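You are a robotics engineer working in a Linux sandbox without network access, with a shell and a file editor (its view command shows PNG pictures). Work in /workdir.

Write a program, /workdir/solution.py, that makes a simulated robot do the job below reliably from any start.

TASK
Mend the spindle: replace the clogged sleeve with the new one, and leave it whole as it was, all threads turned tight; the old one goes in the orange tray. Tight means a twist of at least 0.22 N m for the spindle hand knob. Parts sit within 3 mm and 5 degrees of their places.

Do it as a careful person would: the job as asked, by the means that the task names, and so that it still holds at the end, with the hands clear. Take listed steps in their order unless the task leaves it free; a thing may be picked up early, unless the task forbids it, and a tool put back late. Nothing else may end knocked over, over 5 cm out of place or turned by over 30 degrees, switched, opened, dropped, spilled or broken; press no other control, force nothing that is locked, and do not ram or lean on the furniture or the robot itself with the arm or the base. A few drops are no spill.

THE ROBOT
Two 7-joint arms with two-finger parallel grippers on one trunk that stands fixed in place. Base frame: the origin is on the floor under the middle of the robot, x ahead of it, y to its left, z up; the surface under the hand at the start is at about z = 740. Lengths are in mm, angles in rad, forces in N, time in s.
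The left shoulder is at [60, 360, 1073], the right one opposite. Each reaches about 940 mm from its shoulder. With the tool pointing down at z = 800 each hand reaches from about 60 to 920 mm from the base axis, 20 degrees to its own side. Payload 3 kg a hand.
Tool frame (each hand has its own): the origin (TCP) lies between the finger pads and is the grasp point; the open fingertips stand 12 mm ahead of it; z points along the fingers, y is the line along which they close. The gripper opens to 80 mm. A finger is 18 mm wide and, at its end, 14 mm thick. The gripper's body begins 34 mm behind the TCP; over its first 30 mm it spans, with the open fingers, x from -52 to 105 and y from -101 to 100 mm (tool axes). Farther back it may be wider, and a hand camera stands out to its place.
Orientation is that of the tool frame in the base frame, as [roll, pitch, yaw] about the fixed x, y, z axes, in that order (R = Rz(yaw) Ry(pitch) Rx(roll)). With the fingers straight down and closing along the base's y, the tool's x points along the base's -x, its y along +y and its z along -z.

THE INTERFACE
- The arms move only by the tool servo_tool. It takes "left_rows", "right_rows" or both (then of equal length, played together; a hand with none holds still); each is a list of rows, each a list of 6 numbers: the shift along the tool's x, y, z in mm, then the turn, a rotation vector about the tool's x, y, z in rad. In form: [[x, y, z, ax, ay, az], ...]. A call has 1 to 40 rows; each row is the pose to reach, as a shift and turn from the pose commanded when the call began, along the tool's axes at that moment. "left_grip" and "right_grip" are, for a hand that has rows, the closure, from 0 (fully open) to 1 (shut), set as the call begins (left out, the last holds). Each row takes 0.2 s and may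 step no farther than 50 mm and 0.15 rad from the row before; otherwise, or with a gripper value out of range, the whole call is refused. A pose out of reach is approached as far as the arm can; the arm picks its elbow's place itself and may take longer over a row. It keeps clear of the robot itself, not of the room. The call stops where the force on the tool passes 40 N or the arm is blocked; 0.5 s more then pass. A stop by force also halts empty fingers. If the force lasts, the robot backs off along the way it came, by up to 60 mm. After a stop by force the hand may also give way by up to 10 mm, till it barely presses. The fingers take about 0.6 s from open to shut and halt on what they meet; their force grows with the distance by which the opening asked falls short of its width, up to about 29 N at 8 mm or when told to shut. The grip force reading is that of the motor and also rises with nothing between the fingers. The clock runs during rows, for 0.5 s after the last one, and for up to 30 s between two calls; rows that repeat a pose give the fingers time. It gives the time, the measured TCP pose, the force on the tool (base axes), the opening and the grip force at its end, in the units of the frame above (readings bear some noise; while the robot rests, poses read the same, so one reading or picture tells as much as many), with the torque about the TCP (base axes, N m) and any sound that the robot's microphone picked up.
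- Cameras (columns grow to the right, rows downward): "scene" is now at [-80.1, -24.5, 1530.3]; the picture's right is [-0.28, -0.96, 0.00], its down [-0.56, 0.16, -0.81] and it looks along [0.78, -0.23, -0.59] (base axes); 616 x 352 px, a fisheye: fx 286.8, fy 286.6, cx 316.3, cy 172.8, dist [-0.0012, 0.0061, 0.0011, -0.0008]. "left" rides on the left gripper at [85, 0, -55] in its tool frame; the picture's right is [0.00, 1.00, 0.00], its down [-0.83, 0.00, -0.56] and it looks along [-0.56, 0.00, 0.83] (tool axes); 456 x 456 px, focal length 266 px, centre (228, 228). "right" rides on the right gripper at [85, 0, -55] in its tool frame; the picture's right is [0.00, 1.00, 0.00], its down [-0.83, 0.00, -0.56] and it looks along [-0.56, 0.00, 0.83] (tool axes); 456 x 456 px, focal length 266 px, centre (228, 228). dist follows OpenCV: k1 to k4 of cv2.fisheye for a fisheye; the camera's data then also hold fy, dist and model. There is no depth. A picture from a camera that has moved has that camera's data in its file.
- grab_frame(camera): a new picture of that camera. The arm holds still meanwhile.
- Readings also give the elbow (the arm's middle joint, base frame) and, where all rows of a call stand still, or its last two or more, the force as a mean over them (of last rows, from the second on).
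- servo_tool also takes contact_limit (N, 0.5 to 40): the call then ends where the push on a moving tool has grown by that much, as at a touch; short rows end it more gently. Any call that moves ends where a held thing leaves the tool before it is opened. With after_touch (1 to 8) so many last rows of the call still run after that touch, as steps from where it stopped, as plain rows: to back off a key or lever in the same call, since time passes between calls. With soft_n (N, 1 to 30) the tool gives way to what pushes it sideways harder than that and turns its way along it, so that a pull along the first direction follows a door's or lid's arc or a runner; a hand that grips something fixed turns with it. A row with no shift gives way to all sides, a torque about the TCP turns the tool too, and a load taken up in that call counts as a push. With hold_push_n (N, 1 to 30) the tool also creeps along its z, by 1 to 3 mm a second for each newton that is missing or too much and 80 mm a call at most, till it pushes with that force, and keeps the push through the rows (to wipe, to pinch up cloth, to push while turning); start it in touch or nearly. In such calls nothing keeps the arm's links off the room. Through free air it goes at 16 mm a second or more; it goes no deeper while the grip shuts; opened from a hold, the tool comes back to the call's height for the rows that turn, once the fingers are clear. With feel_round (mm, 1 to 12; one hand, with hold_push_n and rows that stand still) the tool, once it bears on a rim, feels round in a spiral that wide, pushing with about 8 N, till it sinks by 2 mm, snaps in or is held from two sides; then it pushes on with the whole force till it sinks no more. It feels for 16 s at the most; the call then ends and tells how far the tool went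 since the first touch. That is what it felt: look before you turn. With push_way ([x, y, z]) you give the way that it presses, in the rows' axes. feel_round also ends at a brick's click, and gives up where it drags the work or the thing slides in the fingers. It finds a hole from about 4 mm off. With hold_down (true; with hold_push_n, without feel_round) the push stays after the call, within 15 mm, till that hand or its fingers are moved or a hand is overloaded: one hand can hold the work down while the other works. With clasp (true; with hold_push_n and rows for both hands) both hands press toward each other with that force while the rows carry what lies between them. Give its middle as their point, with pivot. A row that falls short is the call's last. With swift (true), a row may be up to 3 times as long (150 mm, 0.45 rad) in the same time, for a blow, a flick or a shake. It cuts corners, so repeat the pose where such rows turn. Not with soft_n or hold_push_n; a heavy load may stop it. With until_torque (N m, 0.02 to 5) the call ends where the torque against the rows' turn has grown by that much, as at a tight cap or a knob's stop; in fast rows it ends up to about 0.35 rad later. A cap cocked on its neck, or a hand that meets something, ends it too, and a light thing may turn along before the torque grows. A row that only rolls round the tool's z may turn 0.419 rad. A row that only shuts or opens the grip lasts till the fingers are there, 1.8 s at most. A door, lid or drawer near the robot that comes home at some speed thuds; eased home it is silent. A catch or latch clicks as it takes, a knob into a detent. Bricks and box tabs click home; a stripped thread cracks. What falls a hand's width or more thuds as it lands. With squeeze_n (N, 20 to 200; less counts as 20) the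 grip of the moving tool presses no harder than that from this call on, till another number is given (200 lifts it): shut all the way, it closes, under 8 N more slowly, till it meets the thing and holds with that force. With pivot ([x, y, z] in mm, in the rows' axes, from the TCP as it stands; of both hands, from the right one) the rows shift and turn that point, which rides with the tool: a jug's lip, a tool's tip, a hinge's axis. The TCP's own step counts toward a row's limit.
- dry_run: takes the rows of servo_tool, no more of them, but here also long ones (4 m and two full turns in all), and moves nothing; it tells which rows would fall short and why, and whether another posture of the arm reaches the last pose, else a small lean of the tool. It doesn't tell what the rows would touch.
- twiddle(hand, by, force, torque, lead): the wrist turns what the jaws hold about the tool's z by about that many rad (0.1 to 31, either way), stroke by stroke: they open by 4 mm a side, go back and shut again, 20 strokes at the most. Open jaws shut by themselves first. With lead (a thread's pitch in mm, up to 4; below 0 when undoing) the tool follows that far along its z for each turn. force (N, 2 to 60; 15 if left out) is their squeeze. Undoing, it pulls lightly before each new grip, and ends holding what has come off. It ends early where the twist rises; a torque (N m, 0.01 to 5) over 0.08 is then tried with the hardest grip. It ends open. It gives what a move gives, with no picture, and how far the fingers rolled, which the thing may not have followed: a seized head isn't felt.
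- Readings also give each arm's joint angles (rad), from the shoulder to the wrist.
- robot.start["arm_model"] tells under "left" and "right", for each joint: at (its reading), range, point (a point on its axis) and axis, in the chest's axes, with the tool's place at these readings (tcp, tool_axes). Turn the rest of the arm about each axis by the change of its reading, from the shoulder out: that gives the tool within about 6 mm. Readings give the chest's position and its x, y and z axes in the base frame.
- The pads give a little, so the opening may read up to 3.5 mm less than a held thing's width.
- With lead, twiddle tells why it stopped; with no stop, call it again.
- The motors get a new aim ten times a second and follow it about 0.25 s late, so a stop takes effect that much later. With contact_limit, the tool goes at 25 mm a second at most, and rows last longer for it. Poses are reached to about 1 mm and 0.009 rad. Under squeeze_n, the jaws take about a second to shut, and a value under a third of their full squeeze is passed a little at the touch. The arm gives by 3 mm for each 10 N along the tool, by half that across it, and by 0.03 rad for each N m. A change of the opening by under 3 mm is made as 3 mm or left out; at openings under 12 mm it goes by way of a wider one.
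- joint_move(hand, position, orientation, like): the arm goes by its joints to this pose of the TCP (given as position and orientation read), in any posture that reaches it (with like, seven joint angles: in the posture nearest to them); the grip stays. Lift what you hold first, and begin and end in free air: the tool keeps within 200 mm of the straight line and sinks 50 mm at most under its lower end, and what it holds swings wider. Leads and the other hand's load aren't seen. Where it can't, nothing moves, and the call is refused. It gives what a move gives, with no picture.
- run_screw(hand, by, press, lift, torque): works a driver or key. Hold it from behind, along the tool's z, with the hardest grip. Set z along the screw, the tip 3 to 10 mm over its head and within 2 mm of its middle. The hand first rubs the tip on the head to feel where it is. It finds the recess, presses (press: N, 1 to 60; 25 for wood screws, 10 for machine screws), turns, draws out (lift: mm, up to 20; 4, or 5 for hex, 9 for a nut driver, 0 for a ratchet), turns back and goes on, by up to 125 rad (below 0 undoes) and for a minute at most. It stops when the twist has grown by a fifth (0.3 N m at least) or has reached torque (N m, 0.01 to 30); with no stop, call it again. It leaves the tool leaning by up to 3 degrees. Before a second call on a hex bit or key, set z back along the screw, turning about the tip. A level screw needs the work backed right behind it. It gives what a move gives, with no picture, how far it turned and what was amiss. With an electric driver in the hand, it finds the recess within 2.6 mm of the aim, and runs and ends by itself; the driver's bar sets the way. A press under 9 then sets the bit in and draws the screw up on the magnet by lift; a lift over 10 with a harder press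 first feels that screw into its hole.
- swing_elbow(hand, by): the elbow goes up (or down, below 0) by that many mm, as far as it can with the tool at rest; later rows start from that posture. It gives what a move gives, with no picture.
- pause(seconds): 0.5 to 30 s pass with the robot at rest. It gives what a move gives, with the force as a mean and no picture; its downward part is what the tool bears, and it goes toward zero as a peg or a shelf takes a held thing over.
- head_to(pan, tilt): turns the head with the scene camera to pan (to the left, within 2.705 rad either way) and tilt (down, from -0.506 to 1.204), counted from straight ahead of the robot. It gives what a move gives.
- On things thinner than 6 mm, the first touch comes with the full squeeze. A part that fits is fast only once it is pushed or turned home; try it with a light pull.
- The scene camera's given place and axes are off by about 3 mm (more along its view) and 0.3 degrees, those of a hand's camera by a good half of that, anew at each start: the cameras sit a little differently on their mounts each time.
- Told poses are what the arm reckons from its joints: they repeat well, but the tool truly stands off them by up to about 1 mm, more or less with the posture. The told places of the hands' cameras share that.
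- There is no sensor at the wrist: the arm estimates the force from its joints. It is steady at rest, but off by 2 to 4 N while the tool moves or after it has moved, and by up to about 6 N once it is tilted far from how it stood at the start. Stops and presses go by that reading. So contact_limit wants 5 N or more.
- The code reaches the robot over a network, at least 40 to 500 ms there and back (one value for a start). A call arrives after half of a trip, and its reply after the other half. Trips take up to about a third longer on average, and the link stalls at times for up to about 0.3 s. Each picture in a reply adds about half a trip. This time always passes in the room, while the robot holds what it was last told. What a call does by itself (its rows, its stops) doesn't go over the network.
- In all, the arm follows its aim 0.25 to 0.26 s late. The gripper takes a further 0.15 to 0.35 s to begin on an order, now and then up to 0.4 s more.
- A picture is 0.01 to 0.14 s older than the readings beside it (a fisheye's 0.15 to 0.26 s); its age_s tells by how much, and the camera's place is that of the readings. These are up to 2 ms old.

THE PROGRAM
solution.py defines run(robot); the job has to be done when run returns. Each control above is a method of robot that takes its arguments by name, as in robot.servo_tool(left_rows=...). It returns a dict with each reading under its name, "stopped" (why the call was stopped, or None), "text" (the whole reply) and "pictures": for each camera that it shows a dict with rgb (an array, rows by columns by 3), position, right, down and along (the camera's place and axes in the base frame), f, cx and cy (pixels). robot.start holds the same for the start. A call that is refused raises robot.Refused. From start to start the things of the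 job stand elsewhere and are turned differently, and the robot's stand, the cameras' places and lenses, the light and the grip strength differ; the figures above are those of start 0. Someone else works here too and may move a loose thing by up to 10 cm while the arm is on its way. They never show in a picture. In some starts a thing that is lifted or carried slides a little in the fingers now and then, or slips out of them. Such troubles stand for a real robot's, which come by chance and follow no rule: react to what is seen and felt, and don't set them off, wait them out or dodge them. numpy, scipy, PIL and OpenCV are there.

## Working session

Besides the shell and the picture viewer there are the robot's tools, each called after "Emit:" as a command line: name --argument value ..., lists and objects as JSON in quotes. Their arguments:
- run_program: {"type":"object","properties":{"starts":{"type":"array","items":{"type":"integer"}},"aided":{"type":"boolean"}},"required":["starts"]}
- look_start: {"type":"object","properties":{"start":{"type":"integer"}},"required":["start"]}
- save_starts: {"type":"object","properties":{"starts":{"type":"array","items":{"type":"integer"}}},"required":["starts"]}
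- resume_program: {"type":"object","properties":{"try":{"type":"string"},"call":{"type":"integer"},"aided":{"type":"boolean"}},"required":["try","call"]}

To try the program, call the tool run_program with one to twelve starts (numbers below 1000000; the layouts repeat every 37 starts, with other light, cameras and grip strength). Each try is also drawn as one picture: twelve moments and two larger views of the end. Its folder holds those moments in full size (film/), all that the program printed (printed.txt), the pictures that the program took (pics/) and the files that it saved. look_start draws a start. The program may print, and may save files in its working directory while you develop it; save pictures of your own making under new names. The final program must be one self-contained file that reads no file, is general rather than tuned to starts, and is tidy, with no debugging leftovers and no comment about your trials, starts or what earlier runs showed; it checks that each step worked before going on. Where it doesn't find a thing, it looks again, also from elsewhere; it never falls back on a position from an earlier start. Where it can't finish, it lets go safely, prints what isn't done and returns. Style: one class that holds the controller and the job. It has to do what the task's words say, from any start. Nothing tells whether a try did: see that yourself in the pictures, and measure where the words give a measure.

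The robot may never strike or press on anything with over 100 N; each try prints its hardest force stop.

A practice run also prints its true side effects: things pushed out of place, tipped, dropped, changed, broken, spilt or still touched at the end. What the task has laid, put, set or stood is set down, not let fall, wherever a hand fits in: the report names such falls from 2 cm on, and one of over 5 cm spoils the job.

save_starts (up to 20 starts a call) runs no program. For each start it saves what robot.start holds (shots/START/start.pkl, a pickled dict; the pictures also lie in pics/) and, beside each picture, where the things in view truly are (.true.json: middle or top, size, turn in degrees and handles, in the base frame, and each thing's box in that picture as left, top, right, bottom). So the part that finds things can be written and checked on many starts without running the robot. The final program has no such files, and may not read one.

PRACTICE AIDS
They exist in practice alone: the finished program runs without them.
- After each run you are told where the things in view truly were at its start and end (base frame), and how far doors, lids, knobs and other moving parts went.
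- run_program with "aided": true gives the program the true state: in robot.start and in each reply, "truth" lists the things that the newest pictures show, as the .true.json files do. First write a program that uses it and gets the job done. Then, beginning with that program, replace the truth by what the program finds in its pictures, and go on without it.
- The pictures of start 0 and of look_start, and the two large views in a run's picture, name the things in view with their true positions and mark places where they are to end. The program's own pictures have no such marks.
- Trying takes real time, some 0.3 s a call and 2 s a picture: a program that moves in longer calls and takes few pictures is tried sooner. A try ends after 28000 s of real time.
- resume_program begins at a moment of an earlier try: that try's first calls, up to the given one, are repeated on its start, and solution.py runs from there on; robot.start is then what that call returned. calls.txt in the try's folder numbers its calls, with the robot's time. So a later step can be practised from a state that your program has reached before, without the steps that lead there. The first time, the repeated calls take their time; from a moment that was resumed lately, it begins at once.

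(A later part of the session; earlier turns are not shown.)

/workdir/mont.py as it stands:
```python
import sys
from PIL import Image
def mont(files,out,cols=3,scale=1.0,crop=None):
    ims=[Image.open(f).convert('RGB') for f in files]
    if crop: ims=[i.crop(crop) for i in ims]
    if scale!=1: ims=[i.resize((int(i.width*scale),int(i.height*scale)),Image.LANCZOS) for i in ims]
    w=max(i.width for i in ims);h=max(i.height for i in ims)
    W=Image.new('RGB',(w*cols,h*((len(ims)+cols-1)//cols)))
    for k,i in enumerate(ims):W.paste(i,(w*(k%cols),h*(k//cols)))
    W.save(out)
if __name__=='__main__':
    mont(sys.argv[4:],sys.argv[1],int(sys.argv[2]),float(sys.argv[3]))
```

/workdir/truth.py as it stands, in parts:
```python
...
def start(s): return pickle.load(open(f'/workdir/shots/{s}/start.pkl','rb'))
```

```bash
cd /workdir; cat > lib_explore.py <<'E'
import numpy as np, pickle
from scipy.spatial.transform import Rotation as Rot
DOWN=np.array([[-1.,0,0],[0,1,0],[0,0,-1]])
CAMP=np.array([85.,0,-55]); 
CAMR=np.array([[0,1,0],[-0.8275,0,-0.5615],[-0.5615,0,0.8275]]).T
def Rz(a): return Rot.from_rotvec([0,0,a]).as_matrix()
def Ry(a): return Rot.from_rotvec([0,a,0]).as_matrix()
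SG={'left':-1,'right':1}
class X:
    def __init__(s,robot):
        s.r=robot; s.st=robot.start; s.n=0
    def pose(s,h):
        return np.array(s.st[h+'_position'],float),Rot.from_euler('xyz',s.st[h+'_orientation']).as_matrix()
    def midyaw(s,h,p):
        return np.arctan2(p[1]+360*SG[h],p[0]-60)+0.785*SG[h]
    def split(s,h,p,R):
        z=R[:,2]; ax=np.cross([0,0,-1.],z); n=np.linalg.norm(ax)
        tilt=ax/n*np.arctan2(n,-z[2]) if n>1e-9 else np.zeros(3)
        M=Rot.from_rotvec(-tilt).as_matrix()@R@DOWN.T
        y=np.arctan2(M[1,0],M[0,0]); m=s.midyaw(h,p)
        return tilt,m+(y-m+np.pi)%(2*np.pi)-np.pi
    def yaw(s,h): return s.split(h,*s.pose(h))[1]
    def show(s,h,tag):
        st=s.st
        t,y=s.split(h,*s.pose(h))
        print(tag,h[0],st[h+'_position'],'tilt',np.round(t[:2],3),'yaw %.3f'%y,st['stopped'] or '','F',st[h+'_force'],'T',st[h+'_ft_torque'],'w',st[h+'_grip_width'],st[h+'_finger_force'],'t',st['t'])
        known=('t:','left_','right_','chest','head pan','left joints','right joints')
        for l in st['text'].split('\n'):
            if not l.startswith(known): print('     >>',l[:400])
    def call(s,name,**k):
        s.st=getattr(s.r,name)(**k); 
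        if 'hand' in k: s.show(k['hand'],name+str(k))
        return s.st
    def rows(s,h,rows,grip=None,tag='rows',**k):
        a={h+'_rows':[[float(v) for v in r] for r in rows]}
        if grip is not None:a[h+'_grip']=grip
        s.call('servo_tool',**a,**k)
        s.show(h,tag+(' g%.2f'%grip if grip is not None else ''))
        return s.st
    def move(s,h,p=None,R=None,step=40,rstep=0.14,grip=None,hold=1,**k):
        p0,R0=s.pose(h)
        if R is None:R=R0
        if p is None:p=p0
        p=np.array(p,float)
        t0,y0=s.split(h,p0,R0); t1,y1=s.split(h,p,R)
        n=max(1,int(np.ceil(max(np.linalg.norm(p-p0)/step,np.hypot(np.linalg.norm(t1-t0),y1-y0)/rstep))))
        n=min(n,40-hold)
        rows=[]
        for i in range(1,n+1):
            f=i/n; Ri=Rot.from_rotvec(t0+(t1-t0)*f).as_matrix()@Rz(y0+(y1-y0)*f)@DOWN
            rows.append(list(R0.T@(p-p0)*f)+list(Rot.from_matrix(R0.T@Ri).as_rotvec()))
        rows+=[rows[-1]]*hold
        return s.rows(h,rows,grip,'move '+str(np.round(p,1)),**k)
    def roll(s,h,ang,dz=0,step=0.41,grip=None,**k):
        # ang about +z (base), dz upward
        n=max(1,int(np.ceil(abs(ang)/step)))
        return s.rows(h,[[0,0,-dz*i/n,0,0,-ang*i/n] for i in range(1,n+1)],grip,'roll %.2f'%ang,**k)
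    def grip(s,h,g,**k):
        s.rows(h,[[0]*6],g,'grip',**k)
    def pic(s,c):
        r=s.r.grab_frame(camera=c); s.last=r; return r['pictures'][c]
    def truth(s,c,names=None):
        s.pic(c)
        T={t['name']:t for t in s.last.get('truth',[])}
        for n,t in T.items():
            if names and any(k in n for k in names): print('      truth',n,t.get('centre'),t.get('yaw'),t.get('tilt'),t.get('foot_top_z'))
        return T
    def lookpose(s,target,dist,yaw,pitchdown):
        R=Rz(yaw)@Ry(pitchdown-np.arctan2(0.8275,0.5615))@DOWN
        al=R@CAMR[:,2]
        c=np.array(target)-al*dist
        return c-R@CAMP,R
E
cat lib_explore.py > solution.py; cat >> solution.py <<'E'
def run(robot):
    x=X(robot)
    T={t['name']:t for t in robot.start['truth']}
    c=np.array(T['spindle hand knob']['centre']); cx,cy=c[:2]
    yaw=np.radians(T['spindle hand knob']['yaw'])
    h='right'; o='left'
    x.move(o,[450,400,1000],DOWN)
    lo=x.midyaw(h,c)-2.75; hi=x.midyaw(h,c)+2.75
    g=lo+(yaw+np.pi/2-lo)%(np.pi/3)
    x.move(h,[cx,cy,930],DOWN); x.pic(h)
    R=Rz(g)@DOWN
    x.move(h,[cx,cy,930],R); x.pic(h)
    x.move(h,[cx,cy,871],R,step=20); x.move(h,[cx,cy,871],R); x.move(h,[cx,cy,871],R)
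    x.grip(h,1)
    for i in range(6): x.roll(h,0.05,0.012)
    tot=0.3
    for i in range(12):
        a=hi-x.yaw(h)
        x.roll(h,a,a/2/np.pi*1.5); tot+=a
        print('total turns',tot/2/np.pi); x.truth(h,['knob','stand'])
        if tot>5.5*2*np.pi:
            z=x.pose(h)[0][2]
            x.rows(h,[[0,0,-1.5,0,0,0],[0,0,-3,0,0,0],[0,0,-3,0,0,0],[0,0,-3,0,0,0]],tag='pull')
            x.truth(h,['knob','stand'])
            if x.pose(h)[0][2]-z>2: break
            x.rows(h,[[0,0,3,0,0,0]]*2,tag='unpull')
        x.grip(h,0.3)
        y=x.yaw(h); k=int((y-lo)/(np.pi/3))
        x.roll(h,-k*np.pi/3)
        x.move(h,[cx,cy,871+tot/2/np.pi*1.5],Rz(y-k*np.pi/3)@DOWN)
        x.grip(h,1)
    p,R=x.pose(h)
    x.move(h,p+[0,0,40],step=10); x.truth(h,['knob','stand'])
    x.move(h,p+[0,0,40],DOWN); x.truth(h,['knob','stand'])
E
```

```text
(no output)
```

Emit:
run_program --starts '[2]' --aided true

```text
start 2: the program ran to its end; ended at 141 s after 77 calls; force stops 0; side effects: spindle knob is still touched; picture: runs/007_start2/film.png
truly, at the start (base frame, mm): sanding spindle stand middle [592.0, -48.0, 800.0], turned -140.0 degrees; new sleeve middle [674.0, 287.0, 773.0], turned 124.0 degrees; top flange middle [592.0, -48.0, 827.0], turned -140.0 degrees; brass spacing collar middle [592.0, -48.0, 842.0], turned -140.0 degrees; spindle hand knob middle [592.0, -48.0, 863.0], turned -140.0 degrees; clogged sleeve middle [592.0, -48.0, 791.0], turned -140.0 degrees; scrap tray top [604.0, -359.0, 744.0], turned -75.0 degrees; orange tray middle [604.0, -359.0, 757.0], turned -75.0 degrees; sleeve board middle [600.0, 240.0, 745.0], turned -90.0 degrees
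truly, at the end (base frame, mm): sanding spindle stand middle [592.0, -48.0, 800.0], turned -140.0 degrees; new sleeve middle [674.0, 287.0, 773.0], turned 124.0 degrees; top flange middle [592.0, -48.0, 827.0], turned -140.0 degrees; brass spacing collar middle [592.0, -48.0, 842.0], turned -140.0 degrees; spindle hand knob middle [592.0, -48.0, 916.0], turned 149.0 degrees; clogged sleeve middle [592.0, -48.0, 791.0], turned -140.0 degrees; scrap tray top [604.0, -359.0, 744.0], turned -75.0 degrees; spindle leaflet middle [833.0, -135.0, 873.0], turned -87.0 degrees; sleeve board middle [600.0, 240.0, 745.0], turned -90.0 degrees; orange tray middle [604.0, -359.0, 757.0], turned -75.0 degrees
-0.001 -0.003] yaw -1.172  F [-1.5, -0.3, 1.1] T [-0.07, -0.09, -0.03] w 36.7 29.7 t 108.9
roll 5.24 r [592.1, -48.1, 881.4] tilt [ 0.005 -0.002] yaw 4.069  F [0.3, -1.3, 1.0] T [0.06, 0.26, -0.06] w 36.7 30.2 t 112.4
total turns 6.614161848835962
      truth sanding spindle stand [592.0, -48.0, 800.0] -140.0 0 [740.0, 860.0]
      truth spindle hand knob [592.0, -48.0, 872.0] 82.0 0 [859.0, 886.0]
pull r [592.0, -48.1, 883.3] tilt [ 0.003 -0.001] yaw 4.063  F [0.7, 0.3, -0.3] T [-0.1, 0.06, 0.0] w 36.7 29.5 t 114.5
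      truth sanding spindle stand [592.0, -48.0, 800.0] -140.0 0 [740.0, 860.0]
      truth spindle hand knob [592.0, -48.0, 875.0] 82.0 0 [861.0, 888.0]
unpull r [592.1, -48.1, 881.0] tilt [ 0.003 -0.001] yaw 4.063  F [0.7, 0.2, 1.7] T [0.1, 0.02, -0.03] w 36.7 29.7 t 116.2
grip g0.30 r [592.1, -48.2, 881.1] tilt [ 0.003 -0.001] yaw 4.063  F [0.7, 0.2, 2.0] T [0.09, 0.0, -0.03] w 55.8 0.1 t 117.7
roll -5.24 r [593.0, -47.9, 880.5] tilt [ 0.006 -0.001] yaw -1.180  F [1.5, 1.1, 1.7] T [-0.22, 0.05, 0.12] w 55.8 0.1 t 121.2
move [592.  -48.  880.9] r [591.6, -47.8, 881.4] tilt [-0.003 -0.002] yaw -1.165  F [1.8, 0.7, 0.7] T [-0.1, 0.07, -0.05] w 55.8 0.1 t 122.5
grip g1.00 r [591.5, -47.7, 881.4] tilt [-0.003 -0.002] yaw -1.165  F [1.7, 0.9, 0.8] T [-0.12, 0.06, -0.05] w 36.7 30.3 t 124.7
roll 5.23 r [592.0, -48.2, 883.4] tilt [-0.001  0.002] yaw 4.065  F [-0.6, 2.3, 1.0] T [-0.32, -0.19, 0.14] w 36.7 30.4 t 128.2
total turns 7.4465422769381595
      truth sanding spindle stand [592.0, -48.0, 800.0] -140.0 0 [740.0, 860.0]
      truth spindle hand knob [592.0, -48.0, 873.0] 23.0 0 [859.0, 886.0]
pull r [591.4, -48.0, 885.8] tilt [-0.002  0.001] yaw 4.067  F [0.5, 2.2, 0.7] T [-0.19, -0.06, 0.08] w 36.7 30.2 t 130.4
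      truth sanding spindle stand [592.0, -48.0, 800.0] -140.0 0 [740.0, 860.0]
      truth spindle hand knob [592.0, -48.0, 876.0] 23.0 0 [862.0, 889.0]
move [591.4 -48.  925.8] r [591.4, -48.0, 925.7] tilt [-0.002  0.001] yaw 4.067  F [1.5, 0.8, -0.3] T [-0.15, 0.08, 0.03] w 36.7 30.2 t 132.8
      truth sanding spindle stand [592.0, -48.0, 800.0] -140.0 0 [740.0, 860.0]
      truth spindle hand knob [591.0, -49.0, 916.0] 23.0 0 [902.0, 929.0]
move [591.4 -48.  925.8] r [591.7, -48.1, 925.4] tilt [-0.    -0.004] yaw 0.006  F [1.1, 1.8, 1.9] T [-0.2, 0.03, 0.04] w 36.7 30.4 t 140.4
      truth sanding spindle stand [592.0, -48.0, 800.0] -140.0 0 [740.0, 860.0]
      truth spindle hand knob [592.0, -48.0, 916.0] 150.0 0 [902.0, 929.0]
```

```bash
cd /workdir; d=$(ls -d runs/* | tail -1); echo $d; cut -c1-190 $d/printed.txt | grep -v 'truth sanding' | head -70
```

```text
runs/007_start2
move [ 450.  400. 1000.] l [450.0, 400.1, 1000.5] tilt [-0.002  0.001] yaw 0.001  F [-0.5, -0.7, -1.8] T [0.09, 0.03, -0.14] w 79.9 0.0 t 2.1
move [592. -48. 930.] r [591.2, -48.1, 929.7] tilt [-0.002  0.002] yaw 0.002  F [1.2, 0.9, 1.3] T [-0.07, 0.17, 0.04] w 79.9 0.0 t 5.0
move [592. -48. 930.] r [592.5, -48.0, 930.6] tilt [0.002 0.001] yaw -0.873  F [-0.1, 1.9, 1.4] T [-0.17, -0.13, 0.04] w 79.9 0.1 t 7.9
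move [592. -48. 871.] r [592.1, -48.3, 871.0] tilt [0.002 0.001] yaw -0.873  F [-0.1, 1.9, 2.8] T [-0.34, -0.06, 0.18] w 79.9 0.0 t 10.1
move [592. -48. 871.] r [591.9, -48.2, 871.0] tilt [0.001 0.002] yaw -0.871  F [-0.3, 1.9, 2.8] T [-0.34, -0.09, 0.15] w 79.9 0.1 t 11.3
move [592. -48. 871.] r [592.0, -47.4, 870.8] tilt [-0.    -0.007] yaw -0.872  F [-0.3, 0.9, 2.2] T [-0.18, -0.2, 0.09] w 79.9 0.1 t 12.6
grip g1.00 r [591.6, -47.8, 870.8] tilt [-0.002 -0.006] yaw -0.873  F [-0.1, 0.8, 3.5] T [-0.45, 0.22, 0.11] w 36.7 30.3 t 14.3
roll 0.05 r [591.6, -47.8, 870.8] tilt [-0.002 -0.007] yaw -0.831  F [1.4, 0.9, 2.1] T [-0.21, 0.37, -0.08] w 36.7 29.8 t 15.3
roll 0.05 r [591.6, -47.9, 870.8] tilt [-0.001 -0.006] yaw -0.782  F [0.0, 1.7, 1.6] T [0.07, -0.27, 0.02] w 36.7 29.7 t 16.4
roll 0.05 r [591.6, -47.9, 870.8] tilt [ 0.    -0.005] yaw -0.732  F [-0.7, 3.2, 1.4] T [-0.28, -0.15, -0.11] w 36.7 29.5 t 17.5
roll 0.05 r [591.6, -47.9, 870.8] tilt [ 0.    -0.005] yaw -0.681  F [0.6, 1.8, 0.8] T [-0.22, 0.01, 0.12] w 36.7 29.4 t 18.5
roll 0.05 r [591.6, -47.9, 870.8] tilt [ 0.001 -0.005] yaw -0.627  F [0.1, 1.3, 0.8] T [-0.14, 0.02, 0.03] w 36.7 29.4 t 19.6
roll 0.05 r [591.6, -47.9, 870.8] tilt [ 0.001 -0.004] yaw -0.575  F [-2.7, 2.5, 1.7] T [-0.18, -0.05, 0.0] w 36.7 30.7 t 20.6
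roll 4.64 r [592.1, -47.8, 872.1] tilt [-0.001 -0.001] yaw 4.067  F [-0.4, 1.4, 1.4] T [-0.43, 0.0, 0.14] w 36.7 29.8 t 23.8
total turns 0.7862247784068489
      truth spindle hand knob [592.0, -48.0, 864.0] 143.0 0 [850.0, 877.0]
grip g0.30 r [592.1, -47.8, 872.1] tilt [-0.001 -0.001] yaw 4.064  F [0.4, 1.2, 1.3] T [-0.38, -0.02, 0.1] w 55.8 0.0 t 25.8
roll -5.24 r [592.5, -47.7, 872.2] tilt [-0.001 -0.002] yaw -1.180  F [0.8, 1.4, 0.1] T [-0.19, 0.08, 0.1] w 55.8 0.0 t 29.2
move [592.  -48.  872.2] r [592.3, -47.7, 871.7] tilt [-0.002 -0.001] yaw -1.169  F [1.3, 2.1, 0.4] T [-0.26, 0.18, 0.04] w 55.8 0.1 t 30.5
grip g1.00 r [591.6, -47.4, 871.8] tilt [-0.002 -0.001] yaw -1.163  F [1.5, 2.4, 0.0] T [-0.21, 0.04, 0.1] w 36.7 29.7 t 32.4
roll 5.23 r [592.4, -47.4, 873.2] tilt [0. 0.] yaw 4.067  F [3.2, 0.3, 0.5] T [-0.09, 0.04, -0.01] w 36.7 30.1 t 35.9
total turns 1.6182869437848133
      truth spindle hand knob [592.0, -48.0, 865.0] 82.0 0 [852.0, 879.0]
grip g0.30 r [591.7, -47.3, 874.0] tilt [-0.002 -0.002] yaw 4.062  F [0.1, 1.0, 1.1] T [-0.21, 0.11, -0.06] w 55.8 0.0 t 37.9
roll -5.24 r [592.2, -48.1, 873.3] tilt [-0.002 -0.   ] yaw -1.182  F [0.4, 0.9, 1.6] T [-0.06, -0.21, 0.09] w 55.8 0.1 t 41.3
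move [592.  -48.  873.4] r [591.3, -47.5, 873.3] tilt [-0.002 -0.003] yaw -1.163  F [1.6, 1.5, 0.6] T [-0.01, 0.02, -0.06] w 55.8 0.0 t 42.6
grip g1.00 r [591.6, -47.6, 873.1] tilt [-0.003 -0.001] yaw -1.163  F [2.5, 2.0, 0.9] T [-0.04, 0.0, -0.09] w 36.7 29.4 t 44.2
roll 5.23 r [592.2, -47.6, 874.8] tilt [-0. -0.] yaw 4.069  F [5.3, 0.9, -1.4] T [-0.14, 0.15, -0.08] w 36.7 29.8 t 47.8
total turns 2.4503493007334267
      truth spindle hand knob [592.0, -48.0, 866.0] 23.0 0 [853.0, 880.0]
grip g0.30 r [591.4, -47.3, 874.6] tilt [-0.001 -0.001] yaw 4.060  F [1.8, 1.6, 0.5] T [-0.23, 0.21, -0.03] w 55.8 0.1 t 49.7
roll -5.24 r [591.7, -47.5, 874.8] tilt [0.002 0.   ] yaw -1.178  F [-0.6, 0.4, 0.1] T [-0.06, -0.16, 0.09] w 55.8 0.1 t 53.3
move [592.  -48.  874.7] r [591.8, -47.7, 874.7] tilt [0.002 0.001] yaw -1.173  F [-0.5, 0.1, 0.2] T [-0.02, -0.16, 0.06] w 55.8 0.0 t 54.5
grip g1.00 r [591.9, -47.8, 874.9] tilt [0.002 0.001] yaw -1.175  F [-0.4, 0.6, 2.6] T [0.02, -0.11, 0.11] w 36.7 30.0 t 56.5
roll 5.24 r [591.8, -47.7, 876.3] tilt [ 0.001 -0.002] yaw 4.069  F [-0.7, 0.4, 2.1] T [-0.22, -0.21, -0.02] w 36.7 30.2 t 60.0
total turns 3.284321325428494
      truth spindle hand knob [592.0, -48.0, 868.0] -37.0 0 [854.0, 881.0]
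grip g0.30 r [591.8, -47.9, 875.5] tilt [ 0.001 -0.002] yaw 4.067  F [-0.5, 0.5, 0.2] T [0.0, -0.29, 0.09] w 55.8 0.1 t 62.0
roll -5.24 r [591.4, -48.5, 875.3] tilt [-0.002 -0.003] yaw -1.173  F [0.5, 1.2, 0.4] T [-0.17, 0.04, 0.12] w 55.8 0.0 t 65.5
move [592.  -48.  875.9] r [592.3, -47.6, 876.6] tilt [-0.002 -0.003] yaw -1.168  F [0.2, 0.6, -0.1] T [-0.25, -0.03, -0.04] w 55.8 0.0 t 66.8
grip g1.00 r [591.8, -47.9, 876.3] tilt [-0.002 -0.003] yaw -1.168  F [0.3, 0.3, 0.6] T [-0.11, 0.05, -0.07] w 36.7 29.5 t 68.8
roll 5.23 r [591.8, -47.8, 877.7] tilt [-0.003 -0.   ] yaw 4.070  F [0.6, 0.7, 0.0] T [-0.04, 0.05, 0.07] w 36.7 29.6 t 72.2
total turns 4.1171789796272975
      truth spindle hand knob [592.0, -48.0, 869.0] -97.0 0 [855.0, 882.0]
grip g0.30 r [591.8, -47.8, 877.7] tilt [-0.003 -0.   ] yaw 4.069  F [0.5, 0.4, 0.2] T [0.12, 0.0, 0.06] w 55.8 0.1 t 74.2
roll -5.24 r [592.3, -47.9, 877.8] tilt [ 0.004 -0.002] yaw -1.175  F [0.9, 1.4, 0.3] T [-0.26, 0.08, 0.16] w 55.8 0.0 t 77.7
move [592.  -48.  877.2] r [592.2, -47.4, 876.8] tilt [-0.005 -0.001] yaw -1.164  F [2.2, 1.7, 0.9] T [-0.23, 0.06, 0.16] w 55.8 0.1 t 78.9
grip g1.00 r [591.9, -48.2, 877.0] tilt [-0.005 -0.001] yaw -1.166  F [1.9, 1.6, 0.3] T [-0.08, 0.05, 0.1] w 36.7 29.7 t 80.9
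roll 5.23 r [591.8, -48.0, 878.3] tilt [0. 0.] yaw 4.072  F [1.3, 2.3, 0.1] T [-0.25, 0.1, 0.06] w 36.7 30.1 t 84.5
total turns 4.949719337856504
      truth spindle hand knob [592.0, -48.0, 870.0] -157.0 0 [857.0, 884.0]
grip g0.30 r [591.8, -48.0, 878.3] tilt [-0.001  0.002] yaw 4.070  F [1.3, 2.2, 0.2] T [-0.25, 0.08, 0.04] w 55.8 0.0 t 86.5
roll -5.24 r [591.9, -48.0, 878.1] tilt [-0.004 -0.   ] yaw -1.175  F [1.7, 0.0, 0.8] T [-0.12, 0.07, 0.04] w 55.8 0.0 t 90.0
move [592.  -48.  878.4] r [591.8, -47.7, 878.1] tilt [-0.005 -0.001] yaw -1.158  F [1.3, 0.7, 0.5] T [-0.17, 0.02, 0.03] w 55.8 0.2 t 91.3
grip g1.00 r [591.6, -47.3, 878.4] tilt [0.002 0.   ] yaw -1.156  F [-2.2, 0.5, 1.4] T [0.0, -0.09, 0.0] w 36.7 29.8 t 93.2
roll 5.22 r [592.2, -47.4, 879.7] tilt [-0.001 -0.001] yaw 4.064  F [1.5, 0.2, -1.2] T [0.11, -0.11, 0.02] w 36.7 30.1 t 96.8
total turns 5.78066760728039
      truth spindle hand knob [592.0, -48.0, 871.0] 142.0 0 [858.0, 885.0]
pull r [592.2, -47.4, 879.7] tilt [-0.001 -0.001] yaw 4.062  F [1.1, 0.9, -8.6] T [0.09, -0.15, 0.06] w 36.7 30.1 t 99.0
      truth spindle hand knob [592.0, -48.0, 871.0] 142.0 0 [858.0, 885.0]
unpull r [592.2, -47.4, 879.7] tilt [-0.001 -0.001] yaw 4.062  F [-0.4, -0.6, -1.2] T [0.09, -0.11, 0.06] w 36.7 29.9 t 101.0
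grip g0.30 r [592.3, -47.4, 879.8] tilt [-0.001 -0.001] yaw 4.062  F [0.8, -0.1, 0.1] T [0.08, -0.08, 0.02] w 55.8 0.1 t 102.5
roll -5.24 r [591.7, -47.8, 879.7] tilt [-0.002  0.005] yaw -1.177  F [-0.1, 1.6, 0.5] T [0.03, -0.13, 0.09] w 55.8 0.0 t 105.9
move [592.  -48.  879.7] r [592.3, -48.0, 879.9] tilt [-0.001 -0.003] yaw -1.172  F [-0.5, 0.7, 1.2] T [-0.02, -0.12, 0.03] w 55.8 0.1 t 107.2
grip g1.00 r [592.0, -48.1, 879.8] tilt [-0.001 -0.003] yaw -1.172  F [-1.5, -0.3, 1.1] T [-0.07, -0.09, -0.03] w 36.7 29.7 t 108.9
roll 5.24 r [592.1, -48.1, 881.4] tilt [ 0.005 -0.002] yaw 4.069  F [0.3, -1.3, 1.0] T [0.06, 0.26, -0.06] w 36.7 30.2 t 112.4
total turns 6.614161848835962
      truth spindle hand knob [592.0, -48.0, 872.0] 82.0 0 [859.0, 886.0]
pull r [592.0, -48.1, 883.3] tilt [ 0.003 -0.001] yaw 4.063  F [0.7, 0.3, -0.3] T [-0.1, 0.06, 0.0] w 36.7 29.5 t 114.5
      truth spindle hand knob [592.0, -48.0, 875.0] 82.0 0 [861.0, 888.0]
```

```bash
cd /workdir; cat lib_explore.py > solution.py; cat >> solution.py <<'E'
def run(robot):
    x=X(robot)
    c=np.array([592,-48,0.]); h='right'; o='left'
    p,R=x.lookpose([c[0],c[1],860],230,np.radians(-75),np.radians(8))
    x.move(o,p+[0,40,40],R); x.move(o,p,R); x.pic(o); x.pic(h)
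    def put(px,py,z0,z1,name,g):
        x.move(h,[px,py,920],DOWN)
        x.move(h,[px,py,z0],DOWN); x.truth(h,[name])
        x.move(h,[px,py,z1],DOWN,step=4,contact_limit=6); x.truth(h,[name])
        x.grip(h,g); 
        x.move(h,[px,py,830],DOWN); x.truth(h,[name])
        x.move(h,[px,py,920],DOWN)
        x.move(h,[592,-48,920],DOWN); x.pic(h); x.pic(o)
    put(470,-150,780,750,'knob',0.2)
    x.move(h,[592,-48,847],DOWN); x.move(h,[592,-48,847],DOWN); x.pic(h)
    x.grip(h,1); x.pic(h)
    x.move(h,[592,-48,885],DOWN,step=10); x.truth(h,['collar','flange']); x.pic(o)
    put(470,-70,770,745,'collar',0.4)
    x.move(h,[592,-48,836],DOWN); x.move(h,[592,-48,836],DOWN); x.pic(h)
    x.grip(h,1); x.pic(h)
    x.move(h,[592,-48,900],DOWN,step=10); x.truth(h,['sleeve','flange']); x.pic(o)
    put(470,10,780,745,'flange',0.3)
    x.grip(h,0)
    x.move(h,[592,-48,880],DOWN);x.pic(h)
    x.move(h,[592,-48,845],DOWN);x.pic(h)
E
```

```text
(no output)
```

Emit:
resume_program --try "runs/007_start2" --call 77 --aided true

```text
start 2: the program ran to its end; ended at 213 s after 61 calls; force stops 2, the hardest at 57 N; side effects: none; picture: runs/008_start2/film.png
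truly, at the start (base frame, mm): sanding spindle stand middle [592.0, -48.0, 800.0], turned -140.0 degrees; new sleeve middle [674.0, 287.0, 773.0], turned 124.0 degrees; top flange middle [592.0, -48.0, 827.0], turned -140.0 degrees; brass spacing collar middle [592.0, -48.0, 842.0], turned -140.0 degrees; spindle hand knob middle [592.0, -48.0, 863.0], turned -140.0 degrees; clogged sleeve middle [592.0, -48.0, 791.0], turned -140.0 degrees; scrap tray top [604.0, -359.0, 744.0], turned -75.0 degrees; orange tray middle [604.0, -359.0, 757.0], turned -75.0 degrees; sleeve board middle [600.0, 240.0, 745.0], turned -90.0 degrees
truly, at the end (base frame, mm): sanding spindle stand middle [592.0, -48.0, 800.0], turned -140.0 degrees; new sleeve middle [674.0, 287.0, 773.0], turned 124.0 degrees; top flange middle [479.0, 9.0, 747.0], turned -141.0 degrees; brass spacing collar middle [470.0, -70.0, 747.0], turned -138.0 degrees; spindle hand knob middle [471.0, -150.0, 753.0], turned 149.0 degrees; clogged sleeve middle [592.0, -48.0, 791.0], turned -140.0 degrees; scrap tray top [604.0, -359.0, 744.0], turned -75.0 degrees; sleeve board middle [600.0, 240.0, 745.0], turned -90.0 degrees; spindle leaflet middle [833.0, -135.0, 873.0], turned -87.0 degrees; orange tray middle [604.0, -359.0, 757.0], turned -75.0 degrees
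are from after the stop) (hand on the other arm); the commanded pose is now the measured one
      truth top flange [479.0, 9.0, 896.0] -141.0 7 [884.0, 908.0]
move [470.  10. 745.] r [480.0, 8.3, 902.5] tilt [ 0.121 -0.017] yaw -0.012 stopped in row 3 (right hand): the force on the tool changed by as much as was asked (hand on the other arm); the commanded pose now lies on the row's line, as far along as the tool got F [0.4, -0.2, -0.4] T [0.16, -0.12, -0.09] w 27.4 30.1 t 199.7
     >> stops so far: 1, the hardest at 57 N
     >> stopped in row 3 (right hand): the force on the tool changed by as much as was asked (hand on the other arm); the commanded pose now lies on the row's line, as far along as the tool got
      truth top flange [480.0, 9.0, 893.0] -141.0 7 [881.0, 905.0]
grip g0.30 r [479.0, 7.5, 902.7] tilt [ 0.114 -0.015] yaw -0.013  F [1.4, 0.7, 0.8] T [0.0, 0.01, -0.06] w 56.5 0.1 t 201.7
     >> heard: thud
     >> stops so far: 1, the hardest at 57 N
move [470.  10. 830.] r [479.7, 13.1, 887.6] tilt [ 0.128 -0.028] yaw -0.002 stopped in row 3 (right hand): the force on the tool passed its limit at 45 N (the readings are from after the stop) (hand on the other arm); the commanded pose is now the measured one F [0.9, 1.5, 2.5] T [-0.06, 0.03, 0.01] w 56.5 0.1 t 202.9
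     >> stops so far: 2, the hardest at 57 N
     >> stopped in row 3 (right hand): the force on the tool passed its limit at 45 N (the readings are from after the stop) (hand on the other arm); the commanded pose is now the measured one
      truth top flange [479.0, 9.0, 747.0] -141.0 0 [740.0, 755.0]
move [470.  10. 920.] r [469.7, 9.1, 920.9] tilt [-0.009 -0.007] yaw -0.004  F [0.4, 1.6, 0.3] T [-0.23, 0.05, 0.02] w 56.5 0.1 t 204.7
     >> stops so far: 2, the hardest at 57 N
move [592. -48. 920.] r [593.0, -48.2, 918.5] tilt [-0.001  0.004] yaw -0.002  F [0.5, 1.9, 0.2] T [-0.24, 0.1, 0.1] w 56.5 0.0 t 206.6
     >> stops so far: 2, the hardest at 57 N
grip g0.00 r [592.6, -47.8, 918.7] tilt [-0.001  0.002] yaw -0.002  F [0.7, 1.9, 0.1] T [-0.25, 0.15, 0.04] w 79.9 0.1 t 209.1
     >> stops so far: 2, the hardest at 57 N
move [592. -48. 880.] r [591.7, -47.5, 880.9] tilt [-0.001  0.002] yaw -0.002  F [2.4, 0.3, 1.7] T [0.02, 0.16, -0.02] w 79.9 0.1 t 210.3
     >> stops so far: 2, the hardest at 57 N
move [592. -48. 845.] r [591.7, -48.5, 844.7] tilt [-0. -0.] yaw 0.008  F [2.5, 1.4, 0.8] T [-0.22, 0.23, -0.02] w 79.9 0.1 t 212.1
     >> stops so far: 2, the hardest at 57 N
```

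```bash
cd /workdir; d=$(ls -d runs/* | tail -1); echo $d; cut -c1-190 $d/printed.txt | grep -v 'truth sanding' | head -30; ls $d/pics/*.png | xargs -n1 basename | tr '\n' ' '; python mont.py pics/m1.png 3 2.2 $d/pics/*left.png; python -c "
from mont import *
import glob
mont(sorted(glob.glob('$d/pics/*left.png'))[-6:],'pics/m1.png',6,2.6,(170,80,290,340))
mont(sorted(glob.glob('$d/pics/*right.png'))[-20:],'pics/m2.png',5,0.8)
"
```

```text
runs/008_start2
move [558.4 117.5 958.1] l [557.6, 117.5, 958.1] tilt [-0.811 -0.212] yaw -1.313  F [-2.1, -2.2, 0.1] T [0.14, -0.14, 0.2] w 79.9 0.0 t 144.4
move [558.4  77.5 918.1] l [558.4, 77.6, 917.9] tilt [-0.8   -0.219] yaw -1.305  F [-0.3, -3.0, 1.1] T [0.29, -0.01, 0.08] w 79.9 0.0 t 145.8
move [ 470. -150.  920.] r [470.2, -149.9, 920.2] tilt [-0.004  0.002] yaw 0.006  F [2.2, 1.9, -0.3] T [-0.09, 0.28, 0.16] w 36.7 30.2 t 148.7
move [ 470. -150.  780.] r [469.8, -150.4, 780.1] tilt [ 0.002 -0.004] yaw -0.004  F [-0.5, 0.9, 2.0] T [-0.09, -0.23, 0.04] w 36.7 30.2 t 150.5
      truth spindle hand knob [471.0, -150.0, 770.0] 149.0 0 [757.0, 784.0]
move [ 470. -150.  750.] r [470.0, -149.9, 763.1] tilt [ 0.002 -0.004] yaw -0.004 stopped in row 6 (right hand): the force on the tool changed by as much as was asked; the commanded pose now
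     >> stopped in row 6 (right hand): the force on the tool changed by as much as was asked; the commanded pose now lies on the row's line, as far along as the tool got
      truth spindle hand knob [471.0, -150.0, 754.0] 149.0 0 [740.0, 767.0]
grip g0.20 r [470.0, -149.8, 763.1] tilt [ 0.002 -0.002] yaw -0.004  F [1.3, 1.2, 3.5] T [-0.16, 0.18, 0.19] w 63.7 0.0 t 155.1
move [ 470. -150.  830.] r [470.3, -150.1, 830.3] tilt [ 0.002 -0.002] yaw 0.006  F [1.6, 1.4, 1.1] T [-0.18, -0.04, 0.05] w 63.7 0.1 t 156.5
      truth spindle hand knob [471.0, -150.0, 753.0] 149.0 0 [740.0, 767.0]
move [ 470. -150.  920.] r [470.5, -149.9, 920.2] tilt [-0.004  0.005] yaw -0.004  F [0.8, -0.7, -0.2] T [-0.01, 0.08, 0.1] w 63.7 0.2 t 158.8
move [592. -48. 920.] r [592.3, -47.0, 920.0] tilt [-0.001 -0.   ] yaw 0.006  F [0.8, 1.7, 0.4] T [-0.11, 0.03, 0.05] w 63.7 0.1 t 160.6
move [592. -48. 847.] r [591.4, -48.3, 846.9] tilt [-0.001  0.   ] yaw -0.004  F [1.5, 0.8, 0.7] T [-0.13, 0.24, -0.03] w 63.7 0.0 t 163.1
move [592. -48. 847.] r [592.4, -48.4, 847.1] tilt [-0.001  0.   ] yaw -0.004  F [0.6, 0.7, 0.8] T [-0.13, 0.11, 0.1] w 63.7 0.1 t 164.4
grip g1.00 r [592.3, -48.3, 847.2] tilt [-0.001 -0.   ] yaw 0.004  F [1.2, 0.4, 0.3] T [-0.07, 0.22, 0.05] w 20.9 29.8 t 166.8
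move [592. -48. 885.] r [591.7, -47.9, 884.9] tilt [ 0.001 -0.002] yaw -0.005  F [0.6, 0.9, -1.1] T [-0.14, -0.07, 0.14] w 20.9 30.5 t 169.2
      truth top flange [592.0, -48.0, 827.0] -140.0 0 [819.0, 834.0]
      truth brass spacing collar [592.0, -48.0, 879.0] -140.0 0 [872.0, 887.0]
move [470. -70. 920.] r [470.6, -70.9, 919.9] tilt [0.004 0.   ] yaw 0.004  F [2.8, 1.0, 0.8] T [-0.15, 0.32, 0.02] w 20.9 29.9 t 172.0
move [470. -70. 770.] r [469.1, -70.0, 770.0] tilt [-0.002  0.002] yaw -0.002  F [0.8, 0.9, -0.6] T [-0.14, -0.04, 0.16] w 20.9 29.6 t 173.8
      truth brass spacing collar [469.0, -70.0, 765.0] -140.0 0 [757.0, 772.0]
move [470. -70. 745.] r [470.4, -69.3, 752.8] tilt [-0.002  0.002] yaw -0.002 stopped in row 7 (right hand): the force on the tool changed by as much as was asked; the commanded pose now lie
     >> stopped in row 7 (right hand): the force on the tool changed by as much as was asked; the commanded pose now lies on the row's line, as far along as the tool got
      truth brass spacing collar [470.0, -70.0, 748.0] -138.0 0 [740.0, 755.0]
grip g0.40 r [470.5, -69.3, 752.8] tilt [-0.002  0.002] yaw -0.002  F [0.5, 0.4, 1.4] T [-0.12, 0.0, 0.27] w 47.9 0.1 t 178.6
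move [470. -70. 830.] r [469.4, -70.5, 830.1] tilt [ 0.    -0.003] yaw -0.004  F [0.5, 0.5, -0.1] T [-0.17, 0.17, -0.06] w 47.9 0.0 t 180.1
      truth brass spacing collar [470.0, -70.0, 747.0] -138.0 0 [740.0, 755.0]
move [470. -70. 920.] r [469.6, -70.2, 920.0] tilt [0.004 0.002] yaw 0.007  F [2.2, 0.1, 0.5] T [-0.16, 0.13, 0.26] w 47.9 0.1 t 182.2
move [592. -48. 920.] r [592.6, -48.3, 919.8] tilt [-0.002 -0.002] yaw -0.001  F [2.0, 0.7, 0.0] T [-0.14, 0.22, 0.09] w 47.9 0.0 t 184.1
100_right.png 103_left.png 104_right.png 108_right.png 110_right.png 114_right.png 117_right.png 118_left.png 121_right.png 124_right.png 126_right.png 127_left.png 130_right.png 133_right.png 136_right.png 139_right.png 140_left.png 144_right.png 146_right.png 148_right.png 149_left.png 153_right.png 155_right.png 158_right.png 161_right.png 162_left.png 166_right.png 168_right.png 
```

View /workdir/pics/m1.png

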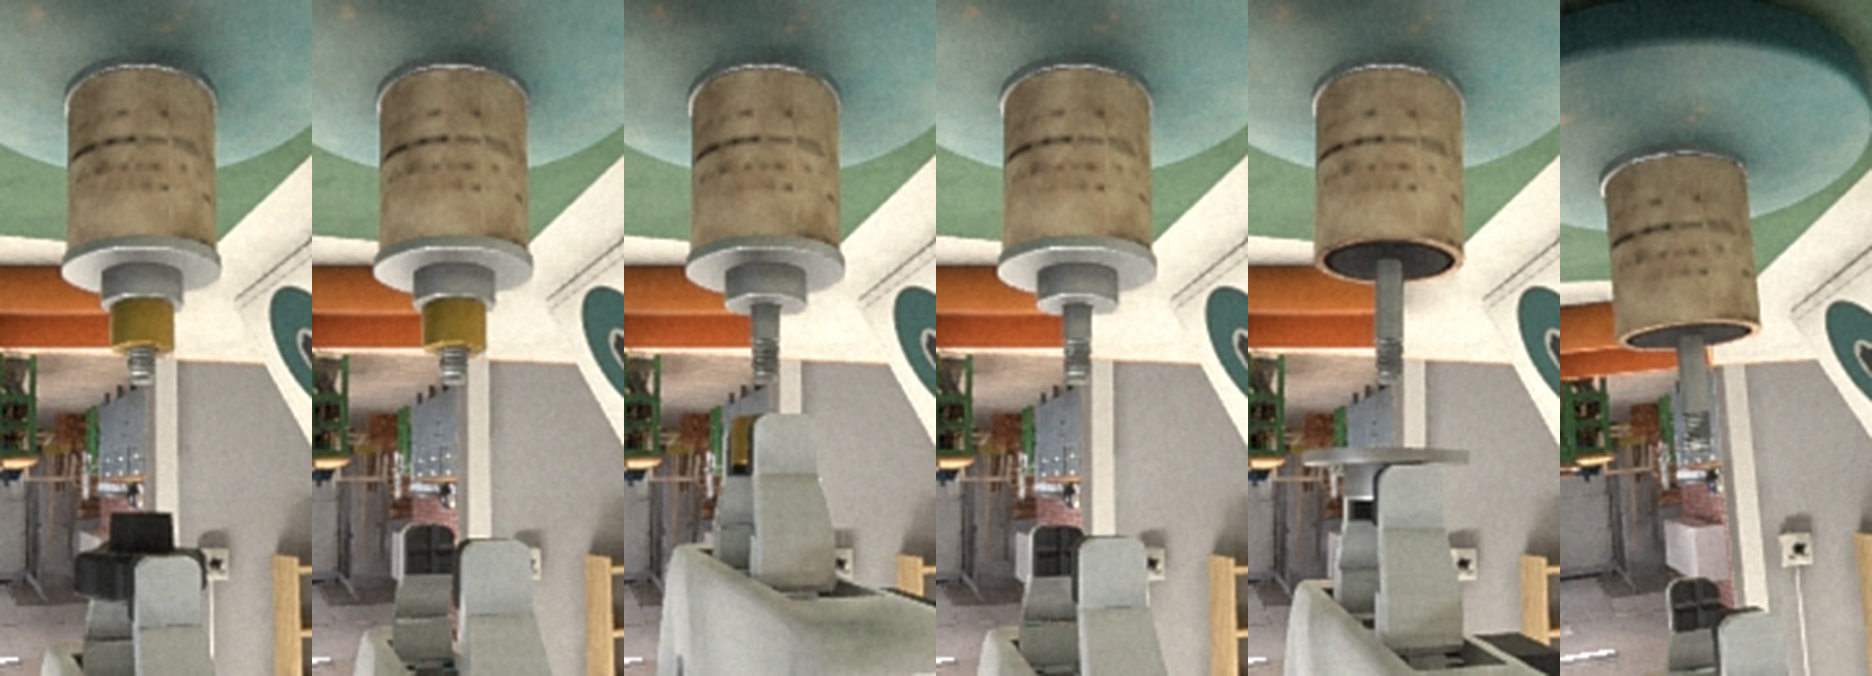

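View /workdir/pics/m2.png

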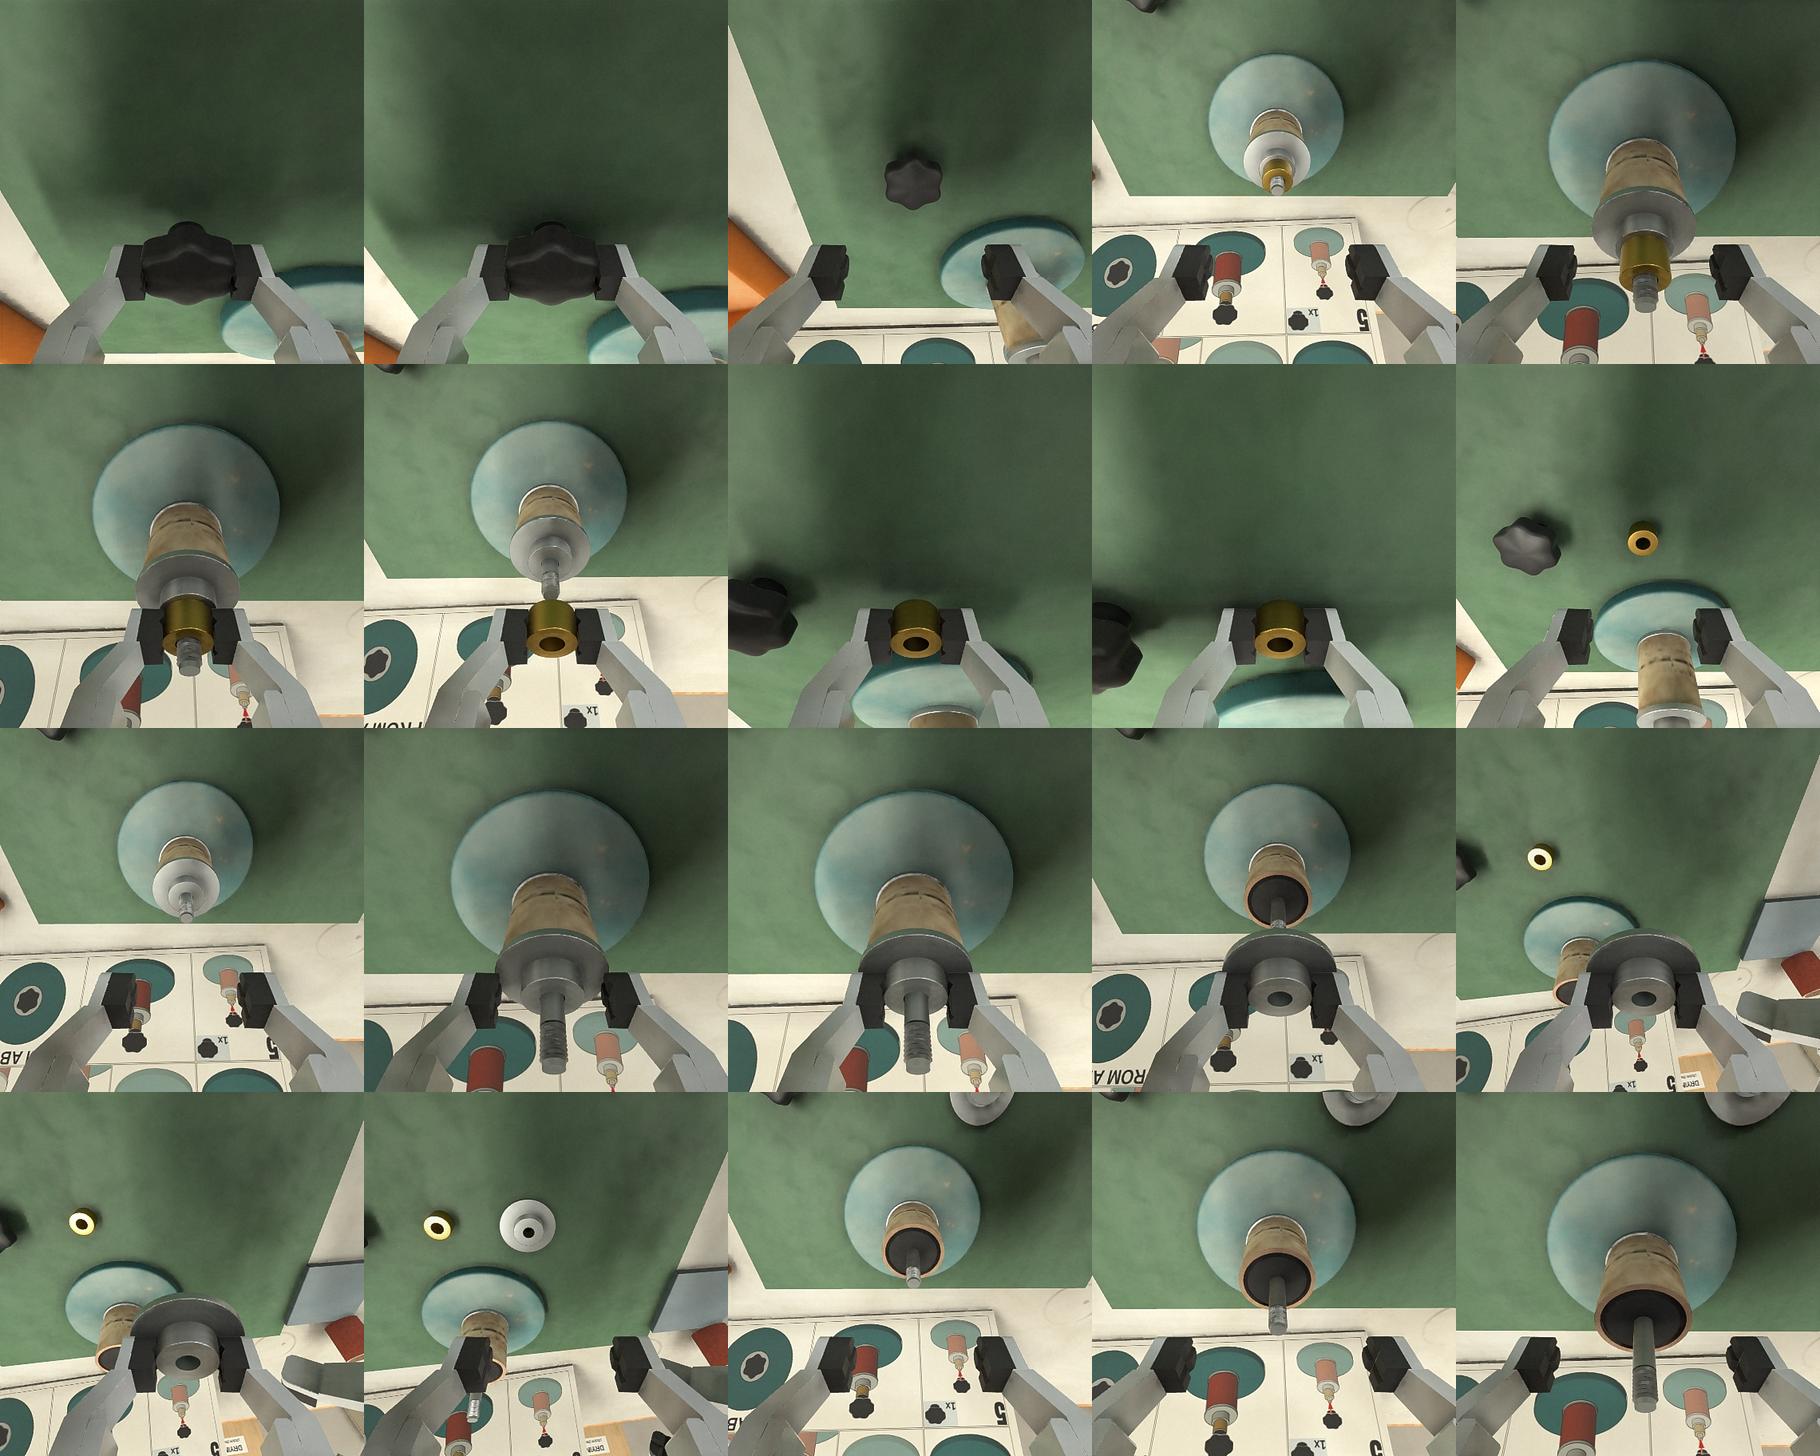

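```bash
cd /workdir; tail -3 runs/008_start2/calls.txt; sed -i "s/'left joints','right joints')/'left joints','right joints','stops so far','stopped in')/; s/st\['stopped'\] or ''/(st['stopped'] or '')[:90]/" lib_explore.py; cat lib_explore.py > solution.py; cat >> solution.py <<'E'
def run(robot):
    x=X(robot)
    c=np.array([592,-48,0.]); h='right'; o='left'
    p,R=x.pose(o)
    x.move(o,p+[0,150,50],R); x.move(o,[450,400,1000],DOWN)
    x.move(h,[592,-48,840],DOWN)
    x.move(h,[592,-48,815],DOWN,step=2,contact_limit=6); x.pic(h)
    x.move(h,[592,-48,845],DOWN)
    # tilted, both ways: how far down does it go
    for th in (0.35,0.52,-0.35,-0.52):
        R=Ry(th)@DOWN
        x.move(h,[592,-48,845],R); x.move(h,[592,-48,845],R)
        x.move(h,[592,-48,795],R,step=3,contact_limit=6); x.pic(h)
        x.move(h,[592,-48,845],R)
    x.move(h,[592,-48,845],DOWN)
    x.move(h,[592,-48,827.5],DOWN,step=5); x.move(h,[592,-48,827.5],DOWN,step=5)
    x.grip(h,1); x.truth(h,['sleeve'])
    for k in range(4):
        x.rows(h,[[0,0,-2,0,0,0]]*3); x.truth(h,['sleeve','stand'])
    x.move(h,[592,-48,935],DOWN,step=10); x.truth(h,['sleeve','stand'])
E
```

```text
136 210.7 s grab_frame
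137 212.1 s servo_tool
138 212.4 s grab_frame
```

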